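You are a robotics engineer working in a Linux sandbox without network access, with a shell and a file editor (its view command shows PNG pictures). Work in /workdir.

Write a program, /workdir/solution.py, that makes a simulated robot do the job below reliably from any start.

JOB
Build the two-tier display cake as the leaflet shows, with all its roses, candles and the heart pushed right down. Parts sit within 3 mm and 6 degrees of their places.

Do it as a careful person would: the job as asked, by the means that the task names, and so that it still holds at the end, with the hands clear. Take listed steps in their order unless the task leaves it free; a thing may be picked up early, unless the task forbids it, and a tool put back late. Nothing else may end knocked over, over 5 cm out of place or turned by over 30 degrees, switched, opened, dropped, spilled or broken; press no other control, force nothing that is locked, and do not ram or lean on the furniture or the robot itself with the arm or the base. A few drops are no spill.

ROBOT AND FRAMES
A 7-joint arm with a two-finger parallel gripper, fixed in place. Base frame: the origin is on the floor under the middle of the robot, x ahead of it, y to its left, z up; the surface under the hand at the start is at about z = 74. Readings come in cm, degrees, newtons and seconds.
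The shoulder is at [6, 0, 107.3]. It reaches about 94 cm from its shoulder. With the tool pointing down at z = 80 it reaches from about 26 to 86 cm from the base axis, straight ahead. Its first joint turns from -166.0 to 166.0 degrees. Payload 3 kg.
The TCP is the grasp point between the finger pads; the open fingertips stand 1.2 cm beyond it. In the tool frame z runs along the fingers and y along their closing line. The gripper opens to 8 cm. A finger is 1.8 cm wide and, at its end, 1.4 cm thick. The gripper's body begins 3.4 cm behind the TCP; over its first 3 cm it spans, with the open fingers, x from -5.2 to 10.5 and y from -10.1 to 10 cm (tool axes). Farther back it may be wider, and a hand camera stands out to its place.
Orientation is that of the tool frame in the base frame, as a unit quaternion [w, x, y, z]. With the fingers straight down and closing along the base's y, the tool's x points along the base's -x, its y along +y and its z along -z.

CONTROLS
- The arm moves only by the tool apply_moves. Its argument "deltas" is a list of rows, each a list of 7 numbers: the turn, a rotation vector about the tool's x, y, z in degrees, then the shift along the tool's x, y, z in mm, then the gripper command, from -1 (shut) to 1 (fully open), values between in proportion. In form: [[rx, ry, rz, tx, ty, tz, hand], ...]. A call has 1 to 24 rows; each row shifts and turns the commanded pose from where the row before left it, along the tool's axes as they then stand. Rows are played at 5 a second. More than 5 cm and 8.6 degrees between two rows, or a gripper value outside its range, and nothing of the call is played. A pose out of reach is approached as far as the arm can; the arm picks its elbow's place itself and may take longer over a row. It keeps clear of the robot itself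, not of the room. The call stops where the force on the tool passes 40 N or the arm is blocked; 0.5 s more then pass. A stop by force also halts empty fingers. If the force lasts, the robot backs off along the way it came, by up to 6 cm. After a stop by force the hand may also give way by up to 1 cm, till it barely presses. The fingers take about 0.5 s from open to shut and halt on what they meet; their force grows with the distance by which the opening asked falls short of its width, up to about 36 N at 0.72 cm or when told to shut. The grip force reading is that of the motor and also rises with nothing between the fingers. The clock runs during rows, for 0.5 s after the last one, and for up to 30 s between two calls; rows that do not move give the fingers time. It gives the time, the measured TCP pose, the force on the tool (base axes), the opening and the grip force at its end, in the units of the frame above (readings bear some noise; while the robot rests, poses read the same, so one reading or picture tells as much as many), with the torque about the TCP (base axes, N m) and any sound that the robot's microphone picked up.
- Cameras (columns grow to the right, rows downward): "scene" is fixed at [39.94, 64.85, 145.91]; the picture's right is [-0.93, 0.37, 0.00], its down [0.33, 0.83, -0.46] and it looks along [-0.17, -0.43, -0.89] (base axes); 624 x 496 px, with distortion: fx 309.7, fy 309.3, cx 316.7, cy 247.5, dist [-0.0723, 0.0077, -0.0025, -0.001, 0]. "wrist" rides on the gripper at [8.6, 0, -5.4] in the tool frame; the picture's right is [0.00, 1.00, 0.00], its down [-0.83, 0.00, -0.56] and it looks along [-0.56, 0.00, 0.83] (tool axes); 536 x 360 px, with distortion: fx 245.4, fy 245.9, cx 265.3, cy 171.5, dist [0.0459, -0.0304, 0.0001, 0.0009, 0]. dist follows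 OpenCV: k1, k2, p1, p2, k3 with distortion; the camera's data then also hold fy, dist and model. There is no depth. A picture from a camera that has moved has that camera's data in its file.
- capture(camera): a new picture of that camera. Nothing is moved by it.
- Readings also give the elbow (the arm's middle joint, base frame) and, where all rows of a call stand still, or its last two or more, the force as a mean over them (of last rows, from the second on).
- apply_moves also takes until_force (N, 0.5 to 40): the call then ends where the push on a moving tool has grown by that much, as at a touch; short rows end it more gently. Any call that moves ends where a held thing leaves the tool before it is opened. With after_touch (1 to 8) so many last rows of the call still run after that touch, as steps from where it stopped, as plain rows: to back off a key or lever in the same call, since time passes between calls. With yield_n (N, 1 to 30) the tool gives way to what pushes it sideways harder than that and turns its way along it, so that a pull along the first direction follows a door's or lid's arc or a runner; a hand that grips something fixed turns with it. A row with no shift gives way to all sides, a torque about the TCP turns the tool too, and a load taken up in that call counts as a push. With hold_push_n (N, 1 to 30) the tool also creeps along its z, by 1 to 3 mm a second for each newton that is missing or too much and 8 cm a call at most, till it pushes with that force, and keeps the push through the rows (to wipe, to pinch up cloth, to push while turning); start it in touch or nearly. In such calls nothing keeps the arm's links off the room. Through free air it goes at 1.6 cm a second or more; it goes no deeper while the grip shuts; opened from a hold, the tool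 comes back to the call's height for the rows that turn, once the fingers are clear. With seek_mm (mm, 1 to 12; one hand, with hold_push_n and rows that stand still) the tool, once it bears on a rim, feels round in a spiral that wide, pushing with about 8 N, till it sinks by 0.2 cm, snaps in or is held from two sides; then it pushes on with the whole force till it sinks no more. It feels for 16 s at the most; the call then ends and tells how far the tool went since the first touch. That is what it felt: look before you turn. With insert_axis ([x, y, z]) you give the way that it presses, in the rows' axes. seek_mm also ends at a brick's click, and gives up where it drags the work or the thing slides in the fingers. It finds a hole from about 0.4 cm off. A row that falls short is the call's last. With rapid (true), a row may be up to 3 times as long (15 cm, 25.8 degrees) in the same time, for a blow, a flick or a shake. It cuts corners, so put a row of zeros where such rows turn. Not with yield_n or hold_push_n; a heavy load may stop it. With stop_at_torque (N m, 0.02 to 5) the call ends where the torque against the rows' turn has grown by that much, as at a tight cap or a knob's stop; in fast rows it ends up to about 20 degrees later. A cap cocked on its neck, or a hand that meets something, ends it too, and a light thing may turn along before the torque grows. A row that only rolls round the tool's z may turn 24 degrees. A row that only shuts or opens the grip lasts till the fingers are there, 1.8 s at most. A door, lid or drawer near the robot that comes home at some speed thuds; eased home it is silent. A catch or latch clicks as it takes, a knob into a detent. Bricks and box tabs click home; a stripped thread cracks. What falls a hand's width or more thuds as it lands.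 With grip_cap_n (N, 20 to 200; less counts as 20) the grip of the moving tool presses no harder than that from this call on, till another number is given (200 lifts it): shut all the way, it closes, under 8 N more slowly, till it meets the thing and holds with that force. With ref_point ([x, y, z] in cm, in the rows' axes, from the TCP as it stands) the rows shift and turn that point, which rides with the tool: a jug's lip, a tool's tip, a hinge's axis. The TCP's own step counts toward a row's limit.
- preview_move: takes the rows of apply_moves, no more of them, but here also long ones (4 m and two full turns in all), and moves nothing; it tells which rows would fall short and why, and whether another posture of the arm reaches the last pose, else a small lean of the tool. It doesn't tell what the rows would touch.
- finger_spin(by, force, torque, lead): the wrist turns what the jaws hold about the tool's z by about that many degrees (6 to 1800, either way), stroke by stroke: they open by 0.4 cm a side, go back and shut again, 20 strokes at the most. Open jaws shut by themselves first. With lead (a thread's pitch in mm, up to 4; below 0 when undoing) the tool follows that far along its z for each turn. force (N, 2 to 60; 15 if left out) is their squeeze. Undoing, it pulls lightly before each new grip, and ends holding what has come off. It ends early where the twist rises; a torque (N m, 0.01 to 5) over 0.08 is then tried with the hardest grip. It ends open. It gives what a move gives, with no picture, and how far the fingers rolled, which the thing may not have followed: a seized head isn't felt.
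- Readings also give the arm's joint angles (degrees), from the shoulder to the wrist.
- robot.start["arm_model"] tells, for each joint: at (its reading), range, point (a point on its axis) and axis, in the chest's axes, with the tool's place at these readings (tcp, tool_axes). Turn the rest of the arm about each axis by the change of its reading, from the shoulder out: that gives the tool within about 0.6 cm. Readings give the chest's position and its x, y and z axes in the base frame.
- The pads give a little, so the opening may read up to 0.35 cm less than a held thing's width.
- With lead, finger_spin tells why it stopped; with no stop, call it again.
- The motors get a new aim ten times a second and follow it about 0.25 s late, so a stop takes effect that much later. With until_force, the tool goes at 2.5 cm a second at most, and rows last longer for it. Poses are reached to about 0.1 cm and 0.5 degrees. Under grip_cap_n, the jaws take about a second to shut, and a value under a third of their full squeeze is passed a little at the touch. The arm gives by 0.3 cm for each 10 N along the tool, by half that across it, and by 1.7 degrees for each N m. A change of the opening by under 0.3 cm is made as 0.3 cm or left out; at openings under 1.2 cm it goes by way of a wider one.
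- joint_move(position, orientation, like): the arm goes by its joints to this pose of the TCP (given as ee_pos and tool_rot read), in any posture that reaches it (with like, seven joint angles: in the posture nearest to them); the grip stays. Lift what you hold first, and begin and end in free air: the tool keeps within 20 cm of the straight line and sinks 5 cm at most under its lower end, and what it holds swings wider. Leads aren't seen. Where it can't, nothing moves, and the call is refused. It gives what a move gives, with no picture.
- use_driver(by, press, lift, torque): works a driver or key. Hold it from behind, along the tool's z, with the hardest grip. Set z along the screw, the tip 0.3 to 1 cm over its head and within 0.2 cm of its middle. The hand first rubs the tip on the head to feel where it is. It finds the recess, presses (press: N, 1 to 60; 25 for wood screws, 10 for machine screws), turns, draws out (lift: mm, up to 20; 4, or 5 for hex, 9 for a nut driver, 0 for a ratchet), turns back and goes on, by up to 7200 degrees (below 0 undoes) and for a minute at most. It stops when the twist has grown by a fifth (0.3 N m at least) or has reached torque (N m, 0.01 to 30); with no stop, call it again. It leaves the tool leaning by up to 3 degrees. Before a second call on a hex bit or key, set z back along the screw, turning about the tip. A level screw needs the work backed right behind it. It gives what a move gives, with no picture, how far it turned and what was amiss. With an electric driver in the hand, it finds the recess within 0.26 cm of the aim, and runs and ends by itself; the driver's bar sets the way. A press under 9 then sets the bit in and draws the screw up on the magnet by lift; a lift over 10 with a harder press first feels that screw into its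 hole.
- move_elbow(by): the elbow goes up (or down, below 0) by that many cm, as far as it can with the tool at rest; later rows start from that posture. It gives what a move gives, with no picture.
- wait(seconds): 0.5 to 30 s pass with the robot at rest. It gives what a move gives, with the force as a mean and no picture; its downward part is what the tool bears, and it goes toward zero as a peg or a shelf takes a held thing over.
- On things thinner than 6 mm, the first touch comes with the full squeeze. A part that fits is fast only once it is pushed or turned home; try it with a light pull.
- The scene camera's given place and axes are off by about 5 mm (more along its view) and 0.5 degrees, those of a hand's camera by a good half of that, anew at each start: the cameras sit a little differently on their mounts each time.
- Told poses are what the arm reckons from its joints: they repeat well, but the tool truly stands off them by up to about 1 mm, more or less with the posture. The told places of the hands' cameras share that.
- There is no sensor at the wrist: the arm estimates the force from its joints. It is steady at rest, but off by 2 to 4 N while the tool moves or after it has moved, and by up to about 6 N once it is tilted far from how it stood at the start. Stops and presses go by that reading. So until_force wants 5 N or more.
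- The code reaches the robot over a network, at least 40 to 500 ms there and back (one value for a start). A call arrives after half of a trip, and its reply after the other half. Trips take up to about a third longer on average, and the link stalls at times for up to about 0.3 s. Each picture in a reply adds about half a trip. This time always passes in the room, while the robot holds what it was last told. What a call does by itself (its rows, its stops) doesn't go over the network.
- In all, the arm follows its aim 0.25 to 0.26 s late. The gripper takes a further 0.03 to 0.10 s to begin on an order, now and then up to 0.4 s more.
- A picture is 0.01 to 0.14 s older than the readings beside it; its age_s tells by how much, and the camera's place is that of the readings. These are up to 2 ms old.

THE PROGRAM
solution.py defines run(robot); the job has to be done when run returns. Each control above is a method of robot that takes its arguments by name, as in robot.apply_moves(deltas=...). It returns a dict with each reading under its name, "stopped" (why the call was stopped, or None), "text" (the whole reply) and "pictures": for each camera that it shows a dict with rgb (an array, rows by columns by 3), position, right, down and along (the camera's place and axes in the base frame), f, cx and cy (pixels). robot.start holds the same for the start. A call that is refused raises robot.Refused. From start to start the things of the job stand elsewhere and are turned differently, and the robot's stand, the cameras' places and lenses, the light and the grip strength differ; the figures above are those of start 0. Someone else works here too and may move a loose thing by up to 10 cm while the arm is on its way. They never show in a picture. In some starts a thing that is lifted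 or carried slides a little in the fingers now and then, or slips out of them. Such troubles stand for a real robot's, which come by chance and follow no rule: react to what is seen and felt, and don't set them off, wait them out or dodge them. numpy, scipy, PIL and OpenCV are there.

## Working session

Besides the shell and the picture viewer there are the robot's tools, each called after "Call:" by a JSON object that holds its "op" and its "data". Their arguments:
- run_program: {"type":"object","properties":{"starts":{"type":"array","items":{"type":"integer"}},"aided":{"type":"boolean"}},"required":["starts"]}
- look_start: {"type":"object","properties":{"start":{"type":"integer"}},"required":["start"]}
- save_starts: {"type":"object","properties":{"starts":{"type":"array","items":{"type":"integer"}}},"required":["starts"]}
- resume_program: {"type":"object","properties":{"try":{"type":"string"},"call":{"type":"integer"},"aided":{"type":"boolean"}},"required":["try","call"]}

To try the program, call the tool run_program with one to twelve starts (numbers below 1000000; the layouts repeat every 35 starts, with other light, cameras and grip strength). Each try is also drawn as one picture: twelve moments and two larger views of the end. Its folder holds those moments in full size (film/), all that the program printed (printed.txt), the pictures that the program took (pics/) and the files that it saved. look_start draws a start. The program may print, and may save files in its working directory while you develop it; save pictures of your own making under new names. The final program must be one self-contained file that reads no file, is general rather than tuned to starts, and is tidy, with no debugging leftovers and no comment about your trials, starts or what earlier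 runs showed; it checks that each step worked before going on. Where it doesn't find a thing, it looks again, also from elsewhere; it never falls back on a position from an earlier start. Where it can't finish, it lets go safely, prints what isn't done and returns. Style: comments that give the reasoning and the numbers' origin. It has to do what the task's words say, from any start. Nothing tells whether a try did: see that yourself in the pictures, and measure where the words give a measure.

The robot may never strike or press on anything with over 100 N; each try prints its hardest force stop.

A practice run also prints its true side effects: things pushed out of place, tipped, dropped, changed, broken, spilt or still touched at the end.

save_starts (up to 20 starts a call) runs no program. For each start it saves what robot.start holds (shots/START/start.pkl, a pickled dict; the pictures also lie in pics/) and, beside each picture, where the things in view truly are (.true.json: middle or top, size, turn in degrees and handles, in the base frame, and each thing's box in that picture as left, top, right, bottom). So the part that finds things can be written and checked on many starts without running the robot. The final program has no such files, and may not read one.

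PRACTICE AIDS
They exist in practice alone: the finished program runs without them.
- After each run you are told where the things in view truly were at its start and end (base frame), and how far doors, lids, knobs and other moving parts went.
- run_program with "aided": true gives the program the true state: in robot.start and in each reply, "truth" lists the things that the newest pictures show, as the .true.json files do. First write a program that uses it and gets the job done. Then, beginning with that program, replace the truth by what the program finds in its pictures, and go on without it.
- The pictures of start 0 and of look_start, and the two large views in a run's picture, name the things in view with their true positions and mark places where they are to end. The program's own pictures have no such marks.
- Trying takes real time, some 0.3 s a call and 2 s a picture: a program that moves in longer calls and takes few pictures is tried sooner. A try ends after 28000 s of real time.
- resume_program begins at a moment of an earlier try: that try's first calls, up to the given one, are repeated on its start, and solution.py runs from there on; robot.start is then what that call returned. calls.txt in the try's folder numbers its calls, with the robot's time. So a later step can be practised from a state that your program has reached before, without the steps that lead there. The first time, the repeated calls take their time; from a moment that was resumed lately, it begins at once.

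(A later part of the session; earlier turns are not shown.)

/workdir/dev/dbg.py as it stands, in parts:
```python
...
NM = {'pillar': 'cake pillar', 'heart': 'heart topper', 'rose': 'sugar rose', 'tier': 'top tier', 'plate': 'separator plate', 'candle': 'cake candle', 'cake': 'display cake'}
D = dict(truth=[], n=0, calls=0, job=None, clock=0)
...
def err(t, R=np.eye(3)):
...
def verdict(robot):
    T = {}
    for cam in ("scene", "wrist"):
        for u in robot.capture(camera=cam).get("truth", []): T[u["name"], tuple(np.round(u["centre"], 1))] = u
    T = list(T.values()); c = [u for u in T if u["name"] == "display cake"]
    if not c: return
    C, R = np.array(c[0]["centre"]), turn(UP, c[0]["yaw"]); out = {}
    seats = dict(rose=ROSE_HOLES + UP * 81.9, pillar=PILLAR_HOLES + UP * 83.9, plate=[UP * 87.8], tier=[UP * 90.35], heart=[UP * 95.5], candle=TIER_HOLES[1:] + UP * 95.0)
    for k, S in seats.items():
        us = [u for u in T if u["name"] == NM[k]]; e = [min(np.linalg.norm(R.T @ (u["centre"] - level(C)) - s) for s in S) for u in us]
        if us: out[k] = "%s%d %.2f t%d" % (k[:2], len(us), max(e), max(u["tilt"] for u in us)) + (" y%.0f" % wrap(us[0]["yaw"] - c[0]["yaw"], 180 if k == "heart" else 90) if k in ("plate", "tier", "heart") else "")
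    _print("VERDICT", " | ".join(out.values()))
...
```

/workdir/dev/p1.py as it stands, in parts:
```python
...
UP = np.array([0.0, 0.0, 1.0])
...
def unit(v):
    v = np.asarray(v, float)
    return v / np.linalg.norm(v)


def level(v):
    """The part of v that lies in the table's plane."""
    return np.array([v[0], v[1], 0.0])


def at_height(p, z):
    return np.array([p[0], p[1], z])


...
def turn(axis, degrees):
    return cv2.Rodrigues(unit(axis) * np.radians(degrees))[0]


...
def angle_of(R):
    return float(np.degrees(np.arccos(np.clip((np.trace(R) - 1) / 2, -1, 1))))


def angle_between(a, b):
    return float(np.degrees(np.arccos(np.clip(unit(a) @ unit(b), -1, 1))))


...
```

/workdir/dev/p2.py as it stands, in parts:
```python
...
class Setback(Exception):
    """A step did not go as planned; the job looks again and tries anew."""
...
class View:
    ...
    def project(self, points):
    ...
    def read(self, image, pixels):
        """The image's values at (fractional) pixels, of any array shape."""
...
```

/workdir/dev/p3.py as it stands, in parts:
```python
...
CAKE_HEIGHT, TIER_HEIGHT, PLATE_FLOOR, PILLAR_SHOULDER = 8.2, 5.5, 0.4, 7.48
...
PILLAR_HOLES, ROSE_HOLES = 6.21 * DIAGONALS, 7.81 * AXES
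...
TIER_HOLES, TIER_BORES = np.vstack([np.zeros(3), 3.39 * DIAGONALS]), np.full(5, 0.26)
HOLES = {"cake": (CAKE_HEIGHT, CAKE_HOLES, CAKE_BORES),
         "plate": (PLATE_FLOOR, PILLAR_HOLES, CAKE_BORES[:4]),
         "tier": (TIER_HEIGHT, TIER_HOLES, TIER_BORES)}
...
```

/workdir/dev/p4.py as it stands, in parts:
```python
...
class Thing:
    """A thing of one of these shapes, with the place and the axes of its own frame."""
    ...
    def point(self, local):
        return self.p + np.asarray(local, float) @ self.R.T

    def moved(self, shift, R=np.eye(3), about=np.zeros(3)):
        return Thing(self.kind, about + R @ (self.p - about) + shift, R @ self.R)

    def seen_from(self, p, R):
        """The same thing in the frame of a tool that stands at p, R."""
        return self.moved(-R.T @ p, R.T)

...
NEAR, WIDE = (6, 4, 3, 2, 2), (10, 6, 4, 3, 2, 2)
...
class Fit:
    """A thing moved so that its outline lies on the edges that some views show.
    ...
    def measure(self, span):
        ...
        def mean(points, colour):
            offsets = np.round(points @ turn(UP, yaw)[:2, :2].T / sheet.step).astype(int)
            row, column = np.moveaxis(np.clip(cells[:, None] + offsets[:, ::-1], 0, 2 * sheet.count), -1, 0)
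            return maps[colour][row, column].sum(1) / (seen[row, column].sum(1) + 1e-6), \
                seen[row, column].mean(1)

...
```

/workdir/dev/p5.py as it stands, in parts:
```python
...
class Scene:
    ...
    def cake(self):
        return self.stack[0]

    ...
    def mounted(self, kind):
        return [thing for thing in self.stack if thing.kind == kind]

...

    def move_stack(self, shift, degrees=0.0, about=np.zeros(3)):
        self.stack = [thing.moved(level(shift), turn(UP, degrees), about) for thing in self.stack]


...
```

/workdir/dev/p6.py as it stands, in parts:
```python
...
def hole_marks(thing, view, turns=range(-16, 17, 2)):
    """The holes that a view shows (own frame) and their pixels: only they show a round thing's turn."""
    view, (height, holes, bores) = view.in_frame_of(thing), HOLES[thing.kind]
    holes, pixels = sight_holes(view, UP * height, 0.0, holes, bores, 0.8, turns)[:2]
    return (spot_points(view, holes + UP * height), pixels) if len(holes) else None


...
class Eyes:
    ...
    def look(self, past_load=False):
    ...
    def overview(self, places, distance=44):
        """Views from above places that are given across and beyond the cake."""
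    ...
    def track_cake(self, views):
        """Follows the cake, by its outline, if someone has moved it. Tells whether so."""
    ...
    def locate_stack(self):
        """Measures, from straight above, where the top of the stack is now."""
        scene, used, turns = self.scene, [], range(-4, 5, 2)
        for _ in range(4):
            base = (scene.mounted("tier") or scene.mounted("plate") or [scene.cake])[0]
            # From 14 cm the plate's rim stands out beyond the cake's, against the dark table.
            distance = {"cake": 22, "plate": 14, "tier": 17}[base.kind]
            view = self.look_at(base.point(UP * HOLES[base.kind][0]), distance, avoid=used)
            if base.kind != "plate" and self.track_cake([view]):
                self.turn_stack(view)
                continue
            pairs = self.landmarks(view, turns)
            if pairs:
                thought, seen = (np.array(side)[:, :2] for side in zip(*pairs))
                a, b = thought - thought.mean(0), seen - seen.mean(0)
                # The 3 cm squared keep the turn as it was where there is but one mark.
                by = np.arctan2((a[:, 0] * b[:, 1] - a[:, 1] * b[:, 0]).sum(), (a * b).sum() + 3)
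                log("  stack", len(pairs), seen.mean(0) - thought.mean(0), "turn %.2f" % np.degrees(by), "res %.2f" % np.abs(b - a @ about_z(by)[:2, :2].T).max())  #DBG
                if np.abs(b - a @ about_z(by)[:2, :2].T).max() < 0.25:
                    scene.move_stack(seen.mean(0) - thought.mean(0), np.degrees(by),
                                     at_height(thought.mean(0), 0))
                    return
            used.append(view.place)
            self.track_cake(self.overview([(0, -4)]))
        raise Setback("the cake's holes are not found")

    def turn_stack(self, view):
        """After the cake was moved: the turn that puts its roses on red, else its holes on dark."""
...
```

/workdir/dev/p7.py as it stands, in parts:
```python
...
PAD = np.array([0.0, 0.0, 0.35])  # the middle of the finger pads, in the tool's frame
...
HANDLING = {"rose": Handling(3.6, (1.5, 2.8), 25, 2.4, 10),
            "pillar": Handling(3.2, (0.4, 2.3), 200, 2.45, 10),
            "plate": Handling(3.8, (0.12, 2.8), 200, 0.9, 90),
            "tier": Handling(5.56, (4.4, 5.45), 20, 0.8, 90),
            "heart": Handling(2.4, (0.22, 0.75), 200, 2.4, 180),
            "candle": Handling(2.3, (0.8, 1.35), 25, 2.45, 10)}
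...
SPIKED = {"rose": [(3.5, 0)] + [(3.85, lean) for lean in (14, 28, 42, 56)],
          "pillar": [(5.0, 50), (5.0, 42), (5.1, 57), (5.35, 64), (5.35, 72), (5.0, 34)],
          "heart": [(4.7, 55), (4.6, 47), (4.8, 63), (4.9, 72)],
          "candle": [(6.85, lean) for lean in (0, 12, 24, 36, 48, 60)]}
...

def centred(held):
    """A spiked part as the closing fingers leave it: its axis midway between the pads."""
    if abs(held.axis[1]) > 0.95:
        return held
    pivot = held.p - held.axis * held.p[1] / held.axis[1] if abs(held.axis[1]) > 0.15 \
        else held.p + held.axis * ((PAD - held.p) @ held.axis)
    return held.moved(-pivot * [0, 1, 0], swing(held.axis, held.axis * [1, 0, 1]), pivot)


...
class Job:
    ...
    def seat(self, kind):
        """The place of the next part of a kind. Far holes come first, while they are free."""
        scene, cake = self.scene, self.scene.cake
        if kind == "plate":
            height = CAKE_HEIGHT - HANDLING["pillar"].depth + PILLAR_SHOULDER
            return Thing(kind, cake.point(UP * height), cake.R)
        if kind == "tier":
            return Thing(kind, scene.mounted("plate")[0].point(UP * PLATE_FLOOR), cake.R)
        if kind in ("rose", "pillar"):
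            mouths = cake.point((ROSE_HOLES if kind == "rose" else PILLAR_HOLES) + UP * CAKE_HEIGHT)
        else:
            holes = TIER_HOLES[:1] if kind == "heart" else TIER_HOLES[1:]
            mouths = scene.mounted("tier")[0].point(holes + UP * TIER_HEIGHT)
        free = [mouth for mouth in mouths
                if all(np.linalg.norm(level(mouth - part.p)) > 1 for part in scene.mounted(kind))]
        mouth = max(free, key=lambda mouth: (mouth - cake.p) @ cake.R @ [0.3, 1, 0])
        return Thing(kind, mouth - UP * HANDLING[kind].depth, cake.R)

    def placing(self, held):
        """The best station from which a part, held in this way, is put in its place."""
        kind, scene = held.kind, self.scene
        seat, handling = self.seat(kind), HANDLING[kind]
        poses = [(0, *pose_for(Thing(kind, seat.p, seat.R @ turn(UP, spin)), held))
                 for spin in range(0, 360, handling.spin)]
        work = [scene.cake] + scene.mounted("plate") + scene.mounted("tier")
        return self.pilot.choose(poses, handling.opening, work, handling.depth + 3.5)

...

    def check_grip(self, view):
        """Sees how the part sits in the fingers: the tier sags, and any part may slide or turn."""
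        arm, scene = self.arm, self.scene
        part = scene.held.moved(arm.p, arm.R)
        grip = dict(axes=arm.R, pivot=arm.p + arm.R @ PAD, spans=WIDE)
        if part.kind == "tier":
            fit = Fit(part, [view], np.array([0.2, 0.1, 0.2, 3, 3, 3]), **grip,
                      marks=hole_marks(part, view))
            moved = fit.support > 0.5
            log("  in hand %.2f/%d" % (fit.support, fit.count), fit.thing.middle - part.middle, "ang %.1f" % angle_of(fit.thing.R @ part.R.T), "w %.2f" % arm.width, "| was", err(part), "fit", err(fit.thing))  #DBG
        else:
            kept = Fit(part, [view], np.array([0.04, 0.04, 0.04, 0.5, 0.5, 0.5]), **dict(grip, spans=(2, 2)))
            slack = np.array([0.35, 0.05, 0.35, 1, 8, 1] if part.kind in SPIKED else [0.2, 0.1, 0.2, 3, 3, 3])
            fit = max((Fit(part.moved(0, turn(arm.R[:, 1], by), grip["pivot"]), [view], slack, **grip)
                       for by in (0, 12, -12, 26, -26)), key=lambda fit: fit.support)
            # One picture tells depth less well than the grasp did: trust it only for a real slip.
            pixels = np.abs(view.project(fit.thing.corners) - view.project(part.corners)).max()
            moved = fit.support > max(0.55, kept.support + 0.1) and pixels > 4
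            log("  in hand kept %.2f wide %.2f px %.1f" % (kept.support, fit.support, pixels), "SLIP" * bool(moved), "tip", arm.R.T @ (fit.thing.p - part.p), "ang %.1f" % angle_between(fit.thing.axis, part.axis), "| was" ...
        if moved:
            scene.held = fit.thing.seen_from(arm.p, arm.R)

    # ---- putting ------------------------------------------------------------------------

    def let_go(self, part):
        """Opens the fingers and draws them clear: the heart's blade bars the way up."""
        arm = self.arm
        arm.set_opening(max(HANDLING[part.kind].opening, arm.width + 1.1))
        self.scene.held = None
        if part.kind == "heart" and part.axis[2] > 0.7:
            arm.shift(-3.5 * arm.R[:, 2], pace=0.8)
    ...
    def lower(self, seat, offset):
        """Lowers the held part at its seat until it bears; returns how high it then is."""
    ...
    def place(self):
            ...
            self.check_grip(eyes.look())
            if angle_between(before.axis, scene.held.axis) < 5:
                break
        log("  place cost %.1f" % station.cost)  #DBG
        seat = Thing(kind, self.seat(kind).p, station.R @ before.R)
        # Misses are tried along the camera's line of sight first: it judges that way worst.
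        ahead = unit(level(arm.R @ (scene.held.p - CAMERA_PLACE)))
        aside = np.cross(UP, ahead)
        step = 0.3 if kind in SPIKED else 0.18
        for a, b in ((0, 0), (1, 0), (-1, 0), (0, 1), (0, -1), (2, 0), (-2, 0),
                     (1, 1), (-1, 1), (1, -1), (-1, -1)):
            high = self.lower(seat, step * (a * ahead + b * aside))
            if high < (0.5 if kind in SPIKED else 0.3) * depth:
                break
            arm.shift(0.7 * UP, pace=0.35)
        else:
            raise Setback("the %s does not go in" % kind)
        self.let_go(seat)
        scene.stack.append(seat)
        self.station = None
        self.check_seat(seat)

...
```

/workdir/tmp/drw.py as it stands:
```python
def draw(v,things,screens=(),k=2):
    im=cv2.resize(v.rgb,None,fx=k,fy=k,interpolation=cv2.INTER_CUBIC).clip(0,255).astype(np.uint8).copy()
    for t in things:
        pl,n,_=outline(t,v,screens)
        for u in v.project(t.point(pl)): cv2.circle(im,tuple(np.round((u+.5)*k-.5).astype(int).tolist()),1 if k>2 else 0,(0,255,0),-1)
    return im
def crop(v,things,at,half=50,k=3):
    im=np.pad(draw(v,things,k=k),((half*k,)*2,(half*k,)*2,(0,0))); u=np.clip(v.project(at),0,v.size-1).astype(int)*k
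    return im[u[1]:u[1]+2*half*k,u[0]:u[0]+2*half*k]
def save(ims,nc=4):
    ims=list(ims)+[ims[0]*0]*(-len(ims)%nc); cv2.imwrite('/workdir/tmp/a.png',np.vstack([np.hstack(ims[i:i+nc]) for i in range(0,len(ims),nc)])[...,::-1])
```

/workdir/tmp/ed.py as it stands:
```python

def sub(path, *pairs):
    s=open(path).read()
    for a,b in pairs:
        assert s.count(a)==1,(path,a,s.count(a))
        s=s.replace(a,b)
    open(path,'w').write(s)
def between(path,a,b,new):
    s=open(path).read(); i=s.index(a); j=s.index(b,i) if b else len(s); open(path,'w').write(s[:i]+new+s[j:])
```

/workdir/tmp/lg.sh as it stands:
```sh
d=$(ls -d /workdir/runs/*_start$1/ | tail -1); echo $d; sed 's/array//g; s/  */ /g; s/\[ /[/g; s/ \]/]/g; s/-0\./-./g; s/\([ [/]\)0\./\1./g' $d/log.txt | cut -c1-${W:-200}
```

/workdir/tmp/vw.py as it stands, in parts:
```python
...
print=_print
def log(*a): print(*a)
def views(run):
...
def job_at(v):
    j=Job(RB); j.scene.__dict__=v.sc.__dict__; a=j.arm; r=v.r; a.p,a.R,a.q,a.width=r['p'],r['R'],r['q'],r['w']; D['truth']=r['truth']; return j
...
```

```bash
cd /workdir; for n in 14 11; do bash tmp/lg.sh $n | awk '/fetch heart/{f=1} f' | grep -E "stack|lowered|in hand|seated|pick cost|SETBACK|grip w" | cut -c1-190; echo; done
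```

```text
 68/351 pick cost 2.3 lean 55 tilt 38 camz .62
 69/359 grip w .42 [. -.01 -.04] [.48 -.87 .52]
 70/363 stack 5 [.03 -.03] turn .03 res .01
 71/368 in hand kept .98 wide .83 px 41.8 tip [-.47 .03 .39] ang 14.1 | was e[-.08 -.04 -.01] t0/1 y-.2 fit e[.23 -.05 -.48] t14/1 y-.2
 71/375 lowered [. .] True first -.02 high -.04 [-.1 .7 -.5] w .42
 72/378 seated .91/.78/140 [.14 .18 .39] askew 5.9 | seat e[.11 .06 -.02] t0/0 y-.2
 73/381 seated .98/.53/234 [-.12 -.09 -.1] askew 1.2 | seat e[.11 .06 -.02] t0/0 y-.2
 74/383 pick cost .0 lean 0 tilt 0 camz -.01
 75/391 grip w 1.05 [-. -.05 .1] [-.61 1.32 -.32]
 76/397 stack 2 [. -.09] turn -1.06 res .03
 77/401 in hand kept .94 wide .95 px 1.2 tip [-.11 -.05 .14] ang 1.2 | was e[.07 -.07 -.01] t0/0 fit e[-.13 -.11 .13] t1/0
 77/408 lowered [. .] True first .02 high .01 [-.4 -.3 -.2] w 1.05
 78/411 seated .91/.42/69 [.03 .03 .09] askew 1.3 | seat e[-.06 -.12 .03] t0/0
 79/414 pick cost .0 lean 0 tilt 2 camz .03
 80/421 grip w 1.05 [.03 .02 .04] [.01 -.62 -.46]
 81/427 stack 2 [.1 -.05] turn -.47 res .03
 82/431 in hand kept .88 wide .87 px 1.5 tip [-.02 -.03 .01] ang .6 | was e[.02 -.05 .1] t0/1 fit e[-.05 -.08 .11] t0/1
 82/438 lowered [. .] True first -.08 high -.08 [-.3 .4 2.9] w 1.05
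 83/441 seated .82/.34/45 [-. -.01 .] askew .8 | seat e[.07 -.1 .03] t0/0
 84/444 pick cost .0 lean 0 tilt 0 camz .01
 85/453 grip w 1.05 [.06 .04 .06] [-.65 -.2 .19]
 86/459 stack 2 [.05 .04] turn -.99 res .03
 87/463 in hand kept .95 wide .95 px .6 tip [-.04 -.04 .03] ang .2 | was e[-.02 -.05 .01] t0/0 fit e[-.06 -.08 .04] t1/0
 87/468 lowered [. .] True first -.01 high -.01 [.6 -.2 2.] w 1.05
 88/471 seated .93/.55/91 [.03 -.02 .05] askew .7 | seat e[-.04 -.03 .03] t0/0
 89/474 pick cost .0 lean 0 tilt 0 camz -.01
 90/483 grip w 1.05 [.01 .02 -.02] [-.83 -1.24 -.11]
 91/489 stack 1 [.02 .04] turn .00 res .00
 92/491 in hand kept .95 wide .93 px 12.4 tip [-.39 .04 .17] ang 4.4 | was e[.03 .07 -.04] t0/0 fit e[-.02 .07 .14] t5/0
 92/498 lowered [. -.] True first .02 high .01 [-.3 -.4 1.1] w 1.05
 93/501 seated .76/.39/49 [.04 -.03 .02] askew 1.1 | seat e[.06 -.04 .03] t0/0

 62/307 pick cost 4.2 lean 63 tilt 30 camz -.50
 63/316 grip w .41 [-.05 -. .07] [.61 -2.54 .15]
 64/324 stack 3 [-.01 -.04] turn -.02 res .01
 65/327 in hand kept .49 wide .91 px 6.4 SLIP tip [.05 -.02 -.15] ang .5 | was e[-.11 -. .08] t0/1 y-5.2 fit e[-.06 .02 -.06] t1/1 y-.9
 65/334 lowered [. .] True first -.02 high -.03 [3.3 -3. -1.5] w .41
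 66/337 seated 1.00/.43/153 [.07 -.01 -.12] askew 1.3 | seat e[-.02 -.02 -.02] t0/0 y-1.1
 67/341 pick cost .0 lean 0 tilt 0 camz .01
 68/349 grip w 1.04 [.03 -.01 .05] [-.13 -.19 1.14]
 69/355 stack 2 [.07 -.05] turn -.75 res .03
 70/359 in hand kept .87 wide .86 px .9 tip [.06 . -.] ang .4 | was e[-.06 -.03 -.04] t0/0 fit e[-.03 -.01 -.05] t1/0
 70/366 lowered [-. .] True first .07 high .06 [.3 -.3 2.5] w 1.04
 71/369 seated .99/.55/82 [. . -.01] askew .3 | seat e[-.07 -.01 .03] t0/0
 72/372 pick cost .0 lean 0 tilt 1 camz .01
 73/381 grip w 1.04 [.01 .05 -.02] [-.06 -1.05 1.66]
 74/387 stack 2 [-.02 -.03] turn -.59 res .03
 75/391 in hand kept .96 wide .96 px 1.2 tip [-.13 -. .15] ang .9 | was e[.04 -.04 -.02] t0/1 fit e[-.15 -.03 .13] t1/1
 75/398 lowered [. .] True first -.01 high -.01 [.2 .8 1.6] w 1.04
 76/401 seated .90/.57/49 [-. -.03 .02] askew 1.7 | seat e[-.08 -.09 .03] t0/0
 77/404 pick cost .0 lean 0 tilt 1 camz .01
 78/412 grip w 1.04 [-.01 -.01 .01] [.48 .54 .92]
 79/418 stack 2 [.03 .08] turn -.37 res .00
 80/422 in hand kept .62 wide .78 px 13.0 SLIP tip [1.05 .05 -.17] ang 10.3 | was e[-.01 -.04 -.49] t0/0 fit e[.26 -. -.59] t10/0
 81/424 in hand kept .83 wide .88 px 8.6 tip [-.4 -.02 .15] ang 5.2 | was e[.24 .02 -.52] t0/10 fit e[.23 .01 -.42] t5/10
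 81/429 lowered [. .] True first 2.86 high 2.86 [.4 . 1.9] w 1.04
 81/435 lowered [.25 .16] True first 2.85 high 2.85 [.4 -.5 1.5] w 1.04
 81/441 lowered [-.25 -.16] True first 2.88 high 2.88 [.9 -.2 1.5] w 1.04
 81/447 lowered [-.16 .25] True first 2.88 high 2.88 [.1 -.5 1.6] w 1.04
 81/453 lowered [.16 -.25] True first 2.86 high 2.86 [.3 -.6 1.] w 1.04
 81/459 lowered [.51 .32] True first 2.87 high 2.87 [-.2 -2.1 2.1] w 1.04
 81/465 lowered [-.51 -.32] True first 2.89 high 2.89 [-.2 -.9 1.4] w 1.04
 81/471 lowered [.09 .41] True first 2.88 high 2.88 [.2 -1.6 -.2] w 1.04
 81/477 lowered [-.41 .09] True first 2.87 high 2.87 [.3 .1 .9] w 1.04
 81/483 lowered [.41 -.09] True first 2.90 high 2.90 [.2 -1.1 .8] w 1.04
 81/489 lowered [-.09 -.41] True first 2.88 high 2.88 [-.1 -1.7 1.9] w 1.04
 81/490 SETBACK the candle does not go in
 82/494 stack 2 [.05 .07] turn .04 res .01
 83/497 in hand kept .67 wide .85 px 9.3 SLIP tip [-.42 -.07 .29] ang 3.8 | was e[.32 .1 -.57] t0/10 fit e[.19 .06 -.32] t4/10
 83/502 lowered [. .] True first 2.72 high 2.72 [.1 -1.1 2.2] w 1.04
 83/508 lowered [.3 .01] True first 2.71 high 2.71 [.4 -1.2 .4] w 1.04
 83/514 lowered [-.3 -.01] True first 2.58 high 2.58 [-.1 -1.8 .6] w 1.04
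 83/520 lowered [-.01 .3] True first 2.69 high 2.69 [-.2 . 1.1] w 1.04
 83/526 lowered [.01 -.3] True first 2.71 high 2.71 [1. -.4 1.8] w 1.04
 83/532 lowered [.6 .02] True first 2.69 high 2.69 [-.5 -.3 .9] w 1.04
 83/540 lowered [-.6 -.02] True first .81 high .35 [-.5 -2.1 .9] w 1.04
 84/543 seated .97/.64/88 [-.01 .03 -.07] askew .2 | seat e[.08 -.01 .03] t0/0
 85/546 pick cost .0 lean 0 tilt 1 camz -.01
 86/554 grip w 1.04 [-.06 -.07 -.13] [-.86 .59 .86]
 87/560 stack 1 [-.03 -.04] turn .00 res .00
 88/564 in hand kept .93 wide .93 px 1.5 tip [-.05 -.03 .14] ang 1.0 | was e[.01 .05 -.07] t0/0 fit e[-.11 .04 .07] t1/0
 88/570 lowered [. .] True first .04 high .03 [-.5 -2.7 2.] w 1.04
 89/573 seated .95/.66/84 [.02 .03 .04] askew .4 | seat e[-.1 -.06 .03] t0/0
```

```bash
cd /workdir; sed -n 178,285p dev/p4.py; cat tmp/vw.py
```

```text
        * (0.2 + inside) * (1.3 - outside) * np.exp(-(offsets / span) ** 2)
    rows, best = np.arange(len(line)), np.argmax(score, 1)
    a, b, c = before[rows, best], here[rows, best], after[rows, best]
    offset = offsets[best] + 0.25 * np.clip((c - a) / np.maximum(2 * b - a - c, 1e-3), -1, 1)
    middle = len(offsets) // 2
    return offset, b * (score[rows, best] > 0), like[:, middle + 1] - like[:, middle + 8]


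class Fit:
    """A thing moved so that its outline lies on the edges that some views show.

    `slack` tells how far off it may have been: cm along and degrees about `axes`, round
    `pivot`. `screens` are solids that may hide it; `marks` are points on it (own frame) with
    their pixels in the first view. Of the result, `support` is the share of the outline that
    lies on edges, `contrast` how well the colours agree, `count` how many points were seen.
    """

    def __init__(self, thing, views, slack, screens=(), spans=NEAR, axes=np.eye(3),
                 pivot=None, marks=None):
        self.start, self.views, self.screens, self.axes = thing, views, screens, axes
        self.marks = marks
        self.pivot = thing.middle if pivot is None else pivot
        self.slack = np.concatenate([slack[:3], np.radians(slack[3:])])
        self.change = np.zeros(6)
        for span in spans:
            self.improve(span)
        self.thing = self.posed(self.change)
        misses, strengths, contrasts, _ = self.measure(2)
        self.count = len(misses)
        self.support = float(np.sum((np.abs(misses) < 1.2) & (strengths > 10)) / max(self.count, 20))
        self.contrast = float(contrasts.sum() / max(self.count, 20))
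        self.merit = self.support ** 2 * (max(self.contrast, 0) + 0.05)

    def posed(self, change):
        shift, spin = (change * self.slack).reshape(2, 3)
        return self.start.moved(self.axes @ shift, turn_by(self.axes @ spin), self.pivot)

    def measure(self, span):
        thing = self.posed(self.change)
        nudged = [self.posed(self.change + 1e-3 * np.eye(6)[i]) for i in range(6)]
        found = [(np.empty(0), np.empty(0), np.empty(0), np.empty((0, 6)))]
        for view in self.views:
            places, normals, numbers = outline(thing, view, self.screens)
            if len(places):
                pixels = view.project(thing.point(places))
                slopes = [((view.project(other.point(places)) - pixels) * normals).sum(1) / 1e-3
                          for other in nudged]
                found.append((*edges(thing, view, places, normals, numbers, span),
                              np.column_stack(slopes)))
        return [np.concatenate(column) for column in zip(*found)]

    def improve(self, span):
        misses, strengths, _, slopes = self.measure(span)
        # Shading makes a whole outline seem up to a pixel fatter or thinner: a seventh unknown.
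        slopes = np.column_stack([slopes, np.full(len(misses), 0.7)])
        # Neighbours err alike, so a whole outline counts as 25 points good to half a pixel.
        trust = ramp(strengths, 5, 20) * min(1, 25 / max(len(misses), 1)) / 0.5 ** 2
        if self.marks:
            places, pixels = self.marks
            now, *nudged = (self.views[0].project(self.posed(self.change + by).point(places)).ravel()
                            for by in 1e-3 * np.eye(7, 6, -1))
            slopes = np.vstack([slopes, np.column_stack([*(nudged - now) / 1e-3, 0 * now])])
            misses = np.append(misses, pixels.ravel() - now)
            trust = np.append(trust, np.full(len(now), 1 / 0.5 ** 2))
        step = np.zeros(7)
        for _ in range(4):
            weights = trust / (1 + ((misses - slopes @ step) / (0.4 * span)) ** 2)
            step = np.linalg.solve(slopes.T * weights @ slopes + np.eye(7),
                                   slopes.T @ (weights * misses) - np.append(self.change, 0))
        self.change = self.change + step[:6]


# --------------------------------------------------------------------------------------
# Searching the table
# --------------------------------------------------------------------------------------

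def resting(kind, tilt, height):
    return Thing(kind, UP * height, turn([1, 0, 0], tilt))


# How each thing can come to rest on a level surface, and the turn after which it looks alike.
RESTS = {"rose": [(resting("rose", 67, 0.08), 360), (resting("rose", 180, 4.2), 1)],
         "pillar": [(resting("pillar", 90, 1.1), 360)],
         "candle": [(resting("candle", 92.7, 0.88), 360)],
         "heart": [(resting("heart", 93, 0.83), 360)],
         "plate": [(resting("plate", 0, 3), 1), (resting("plate", 0, 0), 1)],
         "tier": [(resting("tier", 0, 0), 1)],
         "cake": [(resting("cake", 0, 0), 1)],
         "block": [(resting("block", 0, 0), 90)],
         "bar": [(resting("bar", 0, 0), 180)],
         "riser": [(resting("riser", 0, 0), 1)]}


def footprint(thing):
    """Seen from above: sample points in each colour of a thing and just round it."""
    step = 0.05
    half = int((np.abs(np.vstack(thing.bodies) - thing.middle)[:, :2].max() + 1.5) / step)
    canvas = np.zeros((2 * half, 2 * half), np.uint8)
    colours = list(dict.fromkeys(piece.colour for piece in thing.pieces))
    for piece, body in sorted(zip(thing.pieces, thing.bodies), key=lambda pair: pair[1][:, 2].max()):
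        cells = np.round((body - thing.middle)[:, :2] / step + half).astype(np.int32)
        cv2.fillConvexPoly(canvas, cv2.convexHull(cells), 1 + colours.index(piece.colour))

    def sample(mask):
        cells = np.argwhere(mask)[:, ::-1]
        return (cells[np.random.default_rng(0).permutation(len(cells))[:120]] - half) * step

    away = ndimage.distance_transform_edt(canvas == 0) * step
import glob,sys
exec(open('/workdir/solution.py').read().replace('_run = run','')); exec(open('/workdir/tmp/drw.py').read())
print=_print
def log(*a): print(*a)
def views(run):
    d=sorted(glob.glob('/workdir/runs/*%s/views.pkl'%run))[-1]; f=open(d,'rb'); out=[]
    while True:
        try: r=pickle.load(f)
        except EOFError: return out
        v=View(r['pic'],r['mount'],r['gains']); v.hide_fingers(r['p'],r['R'],r['w']); v.r=r; sc=Scene()
        for g in ('fixtures','stack','loose'): setattr(sc,g,[Thing(*t) for t in r[g]])
        for w in r['walls']:
            o=(Box if 'axes' in w else Can).__new__(Box if 'axes' in w else Can); o.__dict__=w; sc.walls.append(o)
        sc.held=Thing(*r['held'][0]) if r['held'] else None; v.sc=sc; v.held=[sc.held.moved(r['p'],r['R'])] if sc.held else []; out.append(v)
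class RB:
    start=dict(ee_pos=[40,26,111.5],tool_rot=[0,0,1,0],gripper_width=8,wrist_force=[0,0,0]); start['joint angles']=[37,-22,0,135,0,67,37]; Refused=KeyError
def job_at(v):
    j=Job(RB); j.scene.__dict__=v.sc.__dict__; a=j.arm; r=v.r; a.p,a.R,a.q,a.width=r['p'],r['R'],r['q'],r['w']; D['truth']=r['truth']; return j
if __name__=='__main__':
    V=views(sys.argv[1]); ims=[]; k=float(sys.argv[3]) if len(sys.argv)>3 else 1
    for i in eval(sys.argv[2]):
        v=V[i]; im=draw(v,v.sc.things()+v.held,v.sc.solids() if 0 else (),k=int(np.ceil(k))); im=cv2.resize(im,(int(536*k),int(360*k)),interpolation=cv2.INTER_AREA); cv2.putText(im,str(i),(5,20),0,.6,(255,255,0),2); ims.append(im)
    save(ims,min(len(ims),int(sys.argv[4]) if len(sys.argv)>4 else 3))
```

```bash
cd /workdir; cat > tmp/sl.py <<'E'
exec(open('/workdir/tmp/vw.py').read().split("if __name__")[0])
V=views('034_start11'); v=V[80]; p,R=v.r['p'],v.r['R']; D['truth']=v.r['truth']; part=v.held[0]
grip=dict(axes=R,pivot=p+R@PAD,spans=WIDE); print(WIDE,NEAR)
for dz in (0,.5,1.0):
  for by in (0,12,-12):
    for sl in ([0.35,0.05,0.35,1,8,1],[0.1,0.05,0.35,1,3,1]):
      f=Fit(part.moved(-UP*dz,turn(R[:,1],by),grip['pivot']),[v],np.array(sl),**grip); m,s,_,_=f.measure(2)
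      print(dz,by,sl[0],'sup %.2f con %.2f n %d rms %.2f'%(f.support,f.contrast,f.count,np.sqrt(np.mean(np.minimum(m**2,1.5)))),err(f.thing,R))
E
OMP_NUM_THREADS=1 python3 tmp/sl.py; rm -f tmp/a.png; python3 tmp/vw.py 034_start11 "[75,80]" 1.5 2
```

```text
(10, 6, 4, 3, 2, 2) (6, 4, 3, 2, 2)
0 0 0.35 sup 0.76 con 0.49 n 100 rms 0.77 e[ 0.31 -0.01 -0.64] t9/0
0 0 0.1 sup 0.80 con 0.48 n 100 rms 0.76 e[ 0.36 -0.01 -0.67] t7/0
0 12 0.35 sup 0.78 con 0.50 n 100 rms 0.74 e[ 0.26 -0.   -0.59] t10/0
0 12 0.1 sup 0.71 con 0.46 n 100 rms 0.82 e[ 0.36 -0.   -0.7 ] t10/0
0 -12 0.35 sup 0.60 con 0.06 n 68 rms 0.88 e[-0.34 -0.03 -0.28] t14/0
0 -12 0.1 sup 0.61 con 0.07 n 67 rms 0.86 e[-0.55 -0.02 -0.1 ] t13/0
0.5 0 0.35 sup 0.99 con 0.73 n 92 rms 0.29 e[-0.05 -0.    0.07] t1/0
0.5 0 0.1 sup 0.99 con 0.72 n 91 rms 0.28 e[-0.02 -0.    0.04] t0/0
0.5 12 0.35 sup 0.98 con 0.73 n 92 rms 0.33 e[-0.1  -0.    0.11] t1/0
0.5 12 0.1 sup 0.98 con 0.72 n 93 rms 0.33 e[-0.11 -0.    0.12] t1/0
0.5 -12 0.35 sup 0.68 con 0.22 n 74 rms 0.77 e[-0.48  0.   -0.04] t8/0
0.5 -12 0.1 sup 0.72 con 0.19 n 74 rms 0.73 e[-0.37 -0.   -0.15] t9/0
1.0 0 0.35 sup 0.98 con 0.73 n 92 rms 0.33 e[-0.1  -0.    0.11] t1/0
1.0 0 0.1 sup 0.99 con 0.73 n 91 rms 0.28 e[-0.03 -0.    0.05] t0/0
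1.0 12 0.35 sup 0.55 con 0.18 n 118 rms 0.81 e[ 0.65 -0.    0.07] t17/0
1.0 12 0.1 sup 0.59 con 0.25 n 111 rms 0.85 e[ 0.48 -0.    0.08] t12/0
1.0 -12 0.35 sup 0.86 con 0.71 n 84 rms 0.60 e[-0.25 -0.    0.58] t6/0
1.0 -12 0.1 sup 0.85 con 0.70 n 85 rms 0.58 e[-0.19 -0.    0.51] t6/0
```

View /workdir/tmp/a.png

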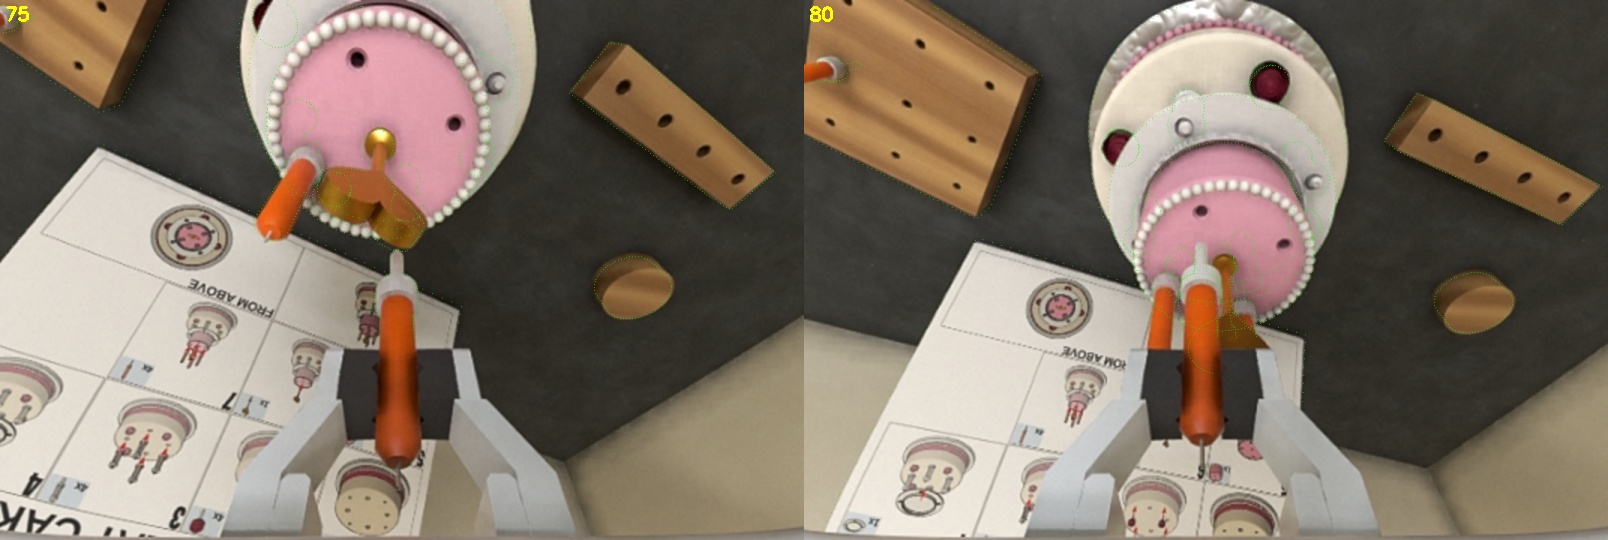

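```bash
cd /workdir; cat > tmp/e.py <<'E'
exec(open('tmp/ed.py').read())
sub('dev/p5.py',('''    def move_stack(self, shift, degrees=0.0, about=np.zeros(3)):
        self.stack = [thing.moved(level(shift), turn(UP, degrees), about) for thing in self.stack]
''','''    def move_stack(self, shift, degrees=0.0, about=np.zeros(3), first=0):
        """Moves the stack, from its thing number `first` upward."""
        self.stack[first:] = [thing.moved(level(shift), turn(UP, degrees), about)
                              for thing in self.stack[first:]]
'''))
sub('dev/p6.py',('''        scene, used, turns = self.scene, [], range(-4, 5, 2)
''','''        scene, used, turns, carried = self.scene, [], range(-4, 5, 2), False
'''),('''                self.turn_stack(view)
                continue
''','''                self.turn_stack(view)
                carried = True
                continue
'''),('''                    scene.move_stack(seen.mean(0) - thought.mean(0), np.degrees(by),
                                     at_height(thought.mean(0), 0))
                    return
            used.append(view.place)
            self.track_cake(self.overview([(0, -4)]))
''','''                    # A small shift is the top's own, within its play; the cake is far heavier.
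                    shift = seen.mean(0) - thought.mean(0)
                    whole = carried or np.linalg.norm(shift) > 0.4
                    scene.move_stack(shift, np.degrees(by), at_height(thought.mean(0), 0),
                                     0 if whole else scene.stack.index(base))
                    return
            used.append(view.place)
            carried |= self.track_cake(self.overview([(0, -4)]))
'''))
between('dev/p7.py','        if kind == "tier":\n            return Thing(kind, scene.mounted("plate")','    def placing','''        if kind == "tier":
            floor = scene.mounted("plate")[0].point(UP * PLATE_FLOOR)
            return Thing(kind, drawn_to(floor, cake.p), cake.R)
        base = cake if kind in ("rose", "pillar") else scene.mounted("tier")[0]
        holes = {"rose": ROSE_HOLES, "pillar": PILLAR_HOLES, "heart": TIER_HOLES[:1],
                 "candle": TIER_HOLES[1:]}[kind] + UP * HOLES[base.kind][0]
        free = [hole for hole in holes if all(np.linalg.norm(level(base.point(hole) - part.p)) > 1
                                              for part in scene.mounted(kind))]
        mouth = base.point(max(free, key=lambda hole: hole @ base.R.T @ cake.R @ [0.3, 1, 0]))
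        if base is not cake:
            mouth = drawn_to(mouth, min(cake.point(holes), key=lambda p: np.linalg.norm(p - mouth)))
        return Thing(kind, mouth - UP * HANDLING[kind].depth, cake.R)

''')
sub('dev/p7.py',('''def centred(held):''','''def drawn_to(point, ideal):
    """A seat on the plate or tier, taken up to 1 mm toward where it ought to be over the cake.

    Both have that much play, and each spike drags the light tier a little toward its own aim:
    so the errors are undone rather than summed.
    """
    way = level(ideal - point)
    return point + way * min(1, 0.1 / (np.linalg.norm(way) + 1e-9))


def centred(held):'''))
between('dev/p7.py','    def check_grip(self, view):','    # ---- putting','''    def check_grip(self, view, sunk=None):
        """Sees how the part sits in the fingers: the tier sags, and any part may slide or turn.

        `sunk` tells how much lower than was thought its tip has been felt to be.
        """
        arm, scene = self.arm, self.scene
        part = scene.held.moved(arm.p, arm.R)
        pad = arm.p + arm.R @ PAD
        if part.kind == "tier":
            fit = Fit(part, [view], np.array([0.2, 0.1, 0.2, 3, 3, 3]), (), WIDE, arm.R, pad,
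                      hole_marks(part, view))
            moved = fit.support > 0.5
            log("  in hand %.2f/%d" % (fit.support, fit.count), fit.thing.middle - part.middle, "ang %.1f" % angle_of(fit.thing.R @ part.R.T), "w %.2f" % arm.width, "| was", err(part), "fit", err(fit.thing))  #DBG
        elif sunk is not None:
            # With the tip's height known, one picture tells the rest well.
            fit = max((Fit(part.moved(0, turn(arm.R[:, 1], by), pad).moved(-sunk * UP), [view],
                           np.array([0.5, 0.5, 0.08, 4, 4, 4]), (), WIDE, pivot=part.p - sunk * UP)
                       for by in (0, 6, -6, 12, -12)), key=lambda fit: fit.support)
            moved = fit.support > 0.7
            log("  felt %.2f: %.2f" % (sunk, fit.support), "tip", arm.R.T @ (fit.thing.p - part.p), "| was", err(part, arm.R), "fit", err(fit.thing, arm.R))  #DBG
        else:
            kept = Fit(part, [view], np.array([0.04, 0.04, 0.04, 0.5, 0.5, 0.5]), (), (2, 2), arm.R, pad)
            fit = kept if kept.support > 0.9 else slipped(part, view, arm.R, pad)
            # One picture tells depth less well than the grasp did: trust it only for a real slip.
            pixels = np.abs(view.project(fit.thing.corners) - view.project(part.corners)).max()
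            moved = fit.support > max(0.55, kept.support + 0.1) and pixels > 4
            log("  in hand kept %.2f wide %.2f px %.1f" % (kept.support, fit.support, pixels), "SLIP" * bool(moved), "tip", arm.R.T @ (fit.thing.p - part.p), "ang %.1f" % angle_between(fit.thing.axis, part.axis), "| was", err(part, arm.R), "fit", err(fit.thing, arm.R))  #DBG
        if moved:
            scene.held = fit.thing.seen_from(arm.p, arm.R)

''')
sub('dev/p7.py',('''# --------------------------------------------------------------------------------------
# The job
''','''def slipped(part, view, axes, pad):
    """The best fit of a part that may have slid between the pads, or turned about them.

    Along the camera's line of sight the two look alike, so the smaller slip is preferred.
    """
    along = unit(part.axis - axes[:, 1] * (part.axis @ axes[:, 1])) if part.kind in SPIKED \\
        else axes[:, 2]
    across = np.cross(axes[:, 1], along)
    slack = np.array([0.2, 0.05, 0.2, 1, 4, 1.5] if part.kind in SPIKED else [0.2, 0.1, 0.2, 3, 3, 3])
    slips = [(slide * along, by) for slide in (0, -0.45, 0.45, -0.9, 0.9, -1.4) for by in (0, 12, -12)]
    slips += [(slide * across, by) for slide in (0.4, -0.4) for by in (0, 12, -12)]
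    slips += [(0, by) for by in (26, -26, 40, -40)]
    fits = [Fit(part.moved(slide, turn(axes[:, 1], by), pad), [view], slack, (), WIDE, axes, pad)
            for slide, by in slips]
    return max(fits, key=lambda fit: fit.support + 0.2 * fit.contrast
               - angle_between(fit.thing.axis, part.axis) / 150)


# --------------------------------------------------------------------------------------
# The job
'''))
sub('dev/p7.py',('''        step = 0.3 if kind in SPIKED else 0.18
        for a, b in ((0, 0), (1, 0), (-1, 0), (0, 1), (0, -1), (2, 0), (-2, 0),
                     (1, 1), (-1, 1), (1, -1), (-1, -1)):
            high = self.lower(seat, step * (a * ahead + b * aside))
            if high < (0.5 if kind in SPIKED else 0.3) * depth:
                break
            arm.shift(0.7 * UP, pace=0.35)
        else:
''','''        step = 0.3 if kind in SPIKED else 0.18
        for count, (a, b) in enumerate(((0, 0), (0, 0), (1, 0), (-1, 0), (0, 1), (0, -1), (2, 0),
                                        (-2, 0), (1, 1), (-1, 1), (1, -1), (-1, -1))):
            high = self.lower(seat, step * (a * ahead + b * aside))
            if high < (0.65 if kind in SPIKED else 0.3) * depth:
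                break
            arm.shift(0.7 * UP, pace=0.35)
            if count == 0:
                self.check_grip(eyes.look(), high - depth if kind in SPIKED else None)
                if angle_between(seat.axis, arm.R @ scene.held.axis) > 6:
                    raise Setback("the %s has turned in the fingers" % kind)
        else:
'''))
between('dev/dbg.py','    C, R = np.array(c[0]["centre"])','    seats =','''    C, yaw, out = np.array(c[0]["centre"]), c[0]["yaw"], {}
    H = np.vstack([ROSE_HOLES, PILLAR_HOLES]) @ turn(UP, yaw).T; P = [np.array(u["centre"]) - C for u in T if u["name"] in (NM["rose"], NM["pillar"])]
    pr = [(h, level(p)) for p in P for h in H if np.linalg.norm(level(p) - h) < 0.4] + [(np.zeros(3), np.zeros(3))]
    if len(pr) > 3:
        x = least_squares(lambda x: np.ravel([turn(UP, x[2]) @ h + level(x) - p for h, p in pr]), [0, 0, 0.]).x; C = C + level(x); yaw += x[2]
    R = turn(UP, yaw); c[0] = dict(c[0], yaw=yaw)
''')
E
python3 tmp/e.py; bash dev/build.sh; cat > tmp/sl.py <<'E'
exec(open('/workdir/tmp/vw.py').read().split("if __name__")[0])
for run in sys.argv[1:]:
  V=views(run)
  for i,v in enumerate(V[:-1]):
    if v.held and not V[i+1].held and v.held[0].kind!='tier' or (run=='034_start11' and i==80):
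        j=job_at(v); t=time.time(); print(i,v.held[0].kind,end=' '); j.check_grip(v)
        if i==80 and run=='034_start11': j.scene.held=v.held[0].seen_from(j.arm.p,j.arm.R); j.check_grip(v,0.45); print(time.time()-t)
E
OMP_NUM_THREADS=1 python3 tmp/sl.py 034_start11 034_start9 | cut -c1-170
```

```text
2336 ../solution.py
13 rose   in hand kept 0.84 wide 0.93 px 1.9  tip [-0.17 -0.01  0.09] ang 1.7 | was e[ 0.05  0.04 -0.05] t0/1 fit e[-0.06  0.03  0.04] t2/1
18 rose   in hand kept 0.86 wide 0.87 px 0.8  tip [-0.1   0.03  0.07] ang 0.3 | was e[ 0.07 -0.06 -0.05] t0/1 fit e[-0.02 -0.04  0.02] t0/1
23 rose   in hand kept 0.87 wide 0.92 px 1.2  tip [-0.15  0.05  0.14] ang 0.6 | was e[ 0.06 -0.01 -0.02] t0/1 fit e[-0.09  0.02  0.11] t0/1
28 rose   in hand kept 0.92 wide 0.92 px 0.4  tip [0.   0.01 0.02] ang 0.0 | was e[-0.01  0.06  0.03] t0/0 fit e[-0.    0.07  0.04] t0/0
33 pillar   in hand kept 0.85 wide 0.87 px 1.0  tip [ 0.01 -0.02 -0.06] ang 0.8 | was e[0.04 0.03 0.  ] t0/0 fit e[ 0.02  0.02 -0.  ] t1/0
38 pillar   in hand kept 0.94 wide 0.94 px 0.9  tip [0.03 0.02 0.02] ang 0.1 | was e[ 0.03 -0.01 -0.01] t0/0 fit e[0.06 0.02 0.01] t0/0
43 pillar   in hand kept 0.99 wide 0.99 px 0.6  tip [-0.03 -0.01  0.01] ang 0.1 | was e[ 0.05  0.04 -0.02] t0/0 fit e[ 0.02  0.04 -0.01] t0/0
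48 pillar   in hand kept 0.98 wide 0.98 px 1.5  tip [-0.03 -0.01 -0.01] ang 0.3 | was e[ 0.05 -0.01  0.07] t0/0 fit e[ 0.03 -0.02  0.04] t0/0
54 plate   in hand kept 0.83 wide 0.91 px 8.4  tip [-0.09  0.05  0.05] ang 0.2 | was e[-0.01  0.1  -0.03] t0/1 y0.6 fit e[-0.1   0.15  0.02] t0/1 y2.6
65 heart   in hand kept 0.49 wide 0.99 px 6.6 SLIP tip [0.08 0.04 0.14] ang 1.4 | was e[-0.11 -0.    0.08] t0/1 y-5.2 fit e[-0.09  0.05  0.12] t1/1 y-1.1
70 candle   in hand kept 0.87 wide 0.86 px 1.3  tip [0.02 0.01 0.12] ang 1.8 | was e[-0.06 -0.03 -0.04] t0/0 fit e[-0.18 -0.01  0.08] t2/0
75 candle   in hand kept 0.96 wide 0.96 px 0.7  tip [-0.04  0.    0.02] ang 0.3 | was e[ 0.04 -0.04 -0.02] t0/1 fit e[ 0.02 -0.03 -0.  ] t0/1
80 candle   in hand kept 0.62 wide 0.99 px 15.1 SLIP tip [0.01 0.04 0.54] ang 0.3 | was e[-0.01 -0.04 -0.49] t0/0 fit e[-0.02 -0.    0.04] t0/0
  felt 0.45: 1.00 tip [0.03 0.04 0.49] | was e[-0.01 -0.04 -0.49] t0/0 fit e[ 0.02 -0.    0.  ] t0/0
0.32679128646850586
83 candle   in hand kept 0.67 wide 0.96 px 25.5 SLIP tip [-1.04 -0.06  0.73] ang 9.7 | was e[ 0.32  0.1  -0.57] t0/10 fit e[0.02 0.06 0.09] t10/10
88 candle   in hand kept 0.93 wide 0.93 px 1.3  tip [-0.   -0.03  0.03] ang 0.2 | was e[ 0.01  0.05 -0.07] t0/0 fit e[ 0.02  0.04 -0.04] t0/0
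13 rose   in hand kept 0.91 wide 0.91 px 1.1  tip [0.01 0.01 0.04] ang 0.2 | was e[0.02 0.09 0.01] t0/0 fit e[0.02 0.11 0.05] t0/0
18 rose   in hand kept 0.92 wide 0.92 px 0.6  tip [ 0.01 -0.    0.01] ang 0.1 | was e[0.02 0.11 0.04] t0/1 fit e[0.04 0.11 0.05] t0/1
23 rose   in hand kept 0.84 wide 0.87 px 1.2  tip [-0.13  0.01  0.1 ] ang 0.2 | was e[0.03 0.08 0.03] t0/0 fit e[-0.1   0.1   0.13] t0/0
28 rose   in hand kept 0.89 wide 0.95 px 1.1  tip [-0.15  0.04  0.08] ang 0.4 | was e[ 0.04 -0.03  0.08] t0/1 fit e[-0.1  -0.    0.16] t1/1
33 pillar   in hand kept 0.97 wide 0.97 px 1.8  tip [0.03 0.05 0.04] ang 0.2 | was e[ 0.07 -0.08  0.05] t0/0 fit e[ 0.1  -0.04  0.09] t0/0
39 pillar   in hand kept 0.32 wide 0.64 px 26.2 SLIP tip [-1.19 -0.05  0.89] ang 4.8 | was e[0.09 0.11 0.17] t0/6 fit e[-1.25  0.1   0.75] t5/6
44 pillar   in hand kept 0.99 wide 0.99 px 1.6  tip [0.01 0.06 0.05] ang 0.6 | was e[0.05 0.05 0.1 ] t0/0 fit e[0.08 0.09 0.1 ] t1/0
59 pillar   in hand kept 0.85 wide 0.92 px 31.9  tip [ 0.55 -0.03  1.6 ] ang 13.0 | was e[-0.16 -0.01 -0.1 ] t0/0 fit e[ 0.01 -0.01  0.66] t13/0
65 plate   in hand kept 0.79 wide 0.98 px 12.1 SLIP tip [ 0.08 -0.02  0.03] ang 0.5 | was e[-0.16  0.03 -0.06] t0/1 y-0.4 fit e[-0.08  0.01 -0.03] t1/1 y-2.9
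81 heart   in hand kept 1.00 wide 1.00 px 2.9  tip [ 0.01  0.03 -0.01] ang 0.3 | was e[-0.1   0.09  0.05] t0/0 y-1.3 fit e[-0.09  0.13  0.02] t0/0 y-0.7
89 candle   in hand kept 0.92 wide 0.92 px 1.6  tip [-0.03  0.01  0.01] ang 0.3 | was e[-0.   -0.08 -0.01] t1/0 fit e[-0.02 -0.05 -0.  ] t1/0
94 candle   in hand kept 0.96 wide 0.96 px 1.2  tip [-0.01  0.05 -0.01] ang 0.1 | was e[0.01 0.06 0.04] t0/0 fit e[-0.    0.1   0.03] t0/0
99 candle   in hand kept 0.94 wide 0.94 px 1.2  tip [ 0.   -0.   -0.01] ang 0.3 | was e[0.02 0.04 0.03] t0/0 fit e[0.02 0.06 0.02] t1/0
104 candle   in hand kept 1.00 wide 1.00 px 0.8  tip [0.03 0.   0.02] ang 0.2 | was e[0.09 0.02 0.02] t0/1 fit e[0.11 0.02 0.04] t0/1
```

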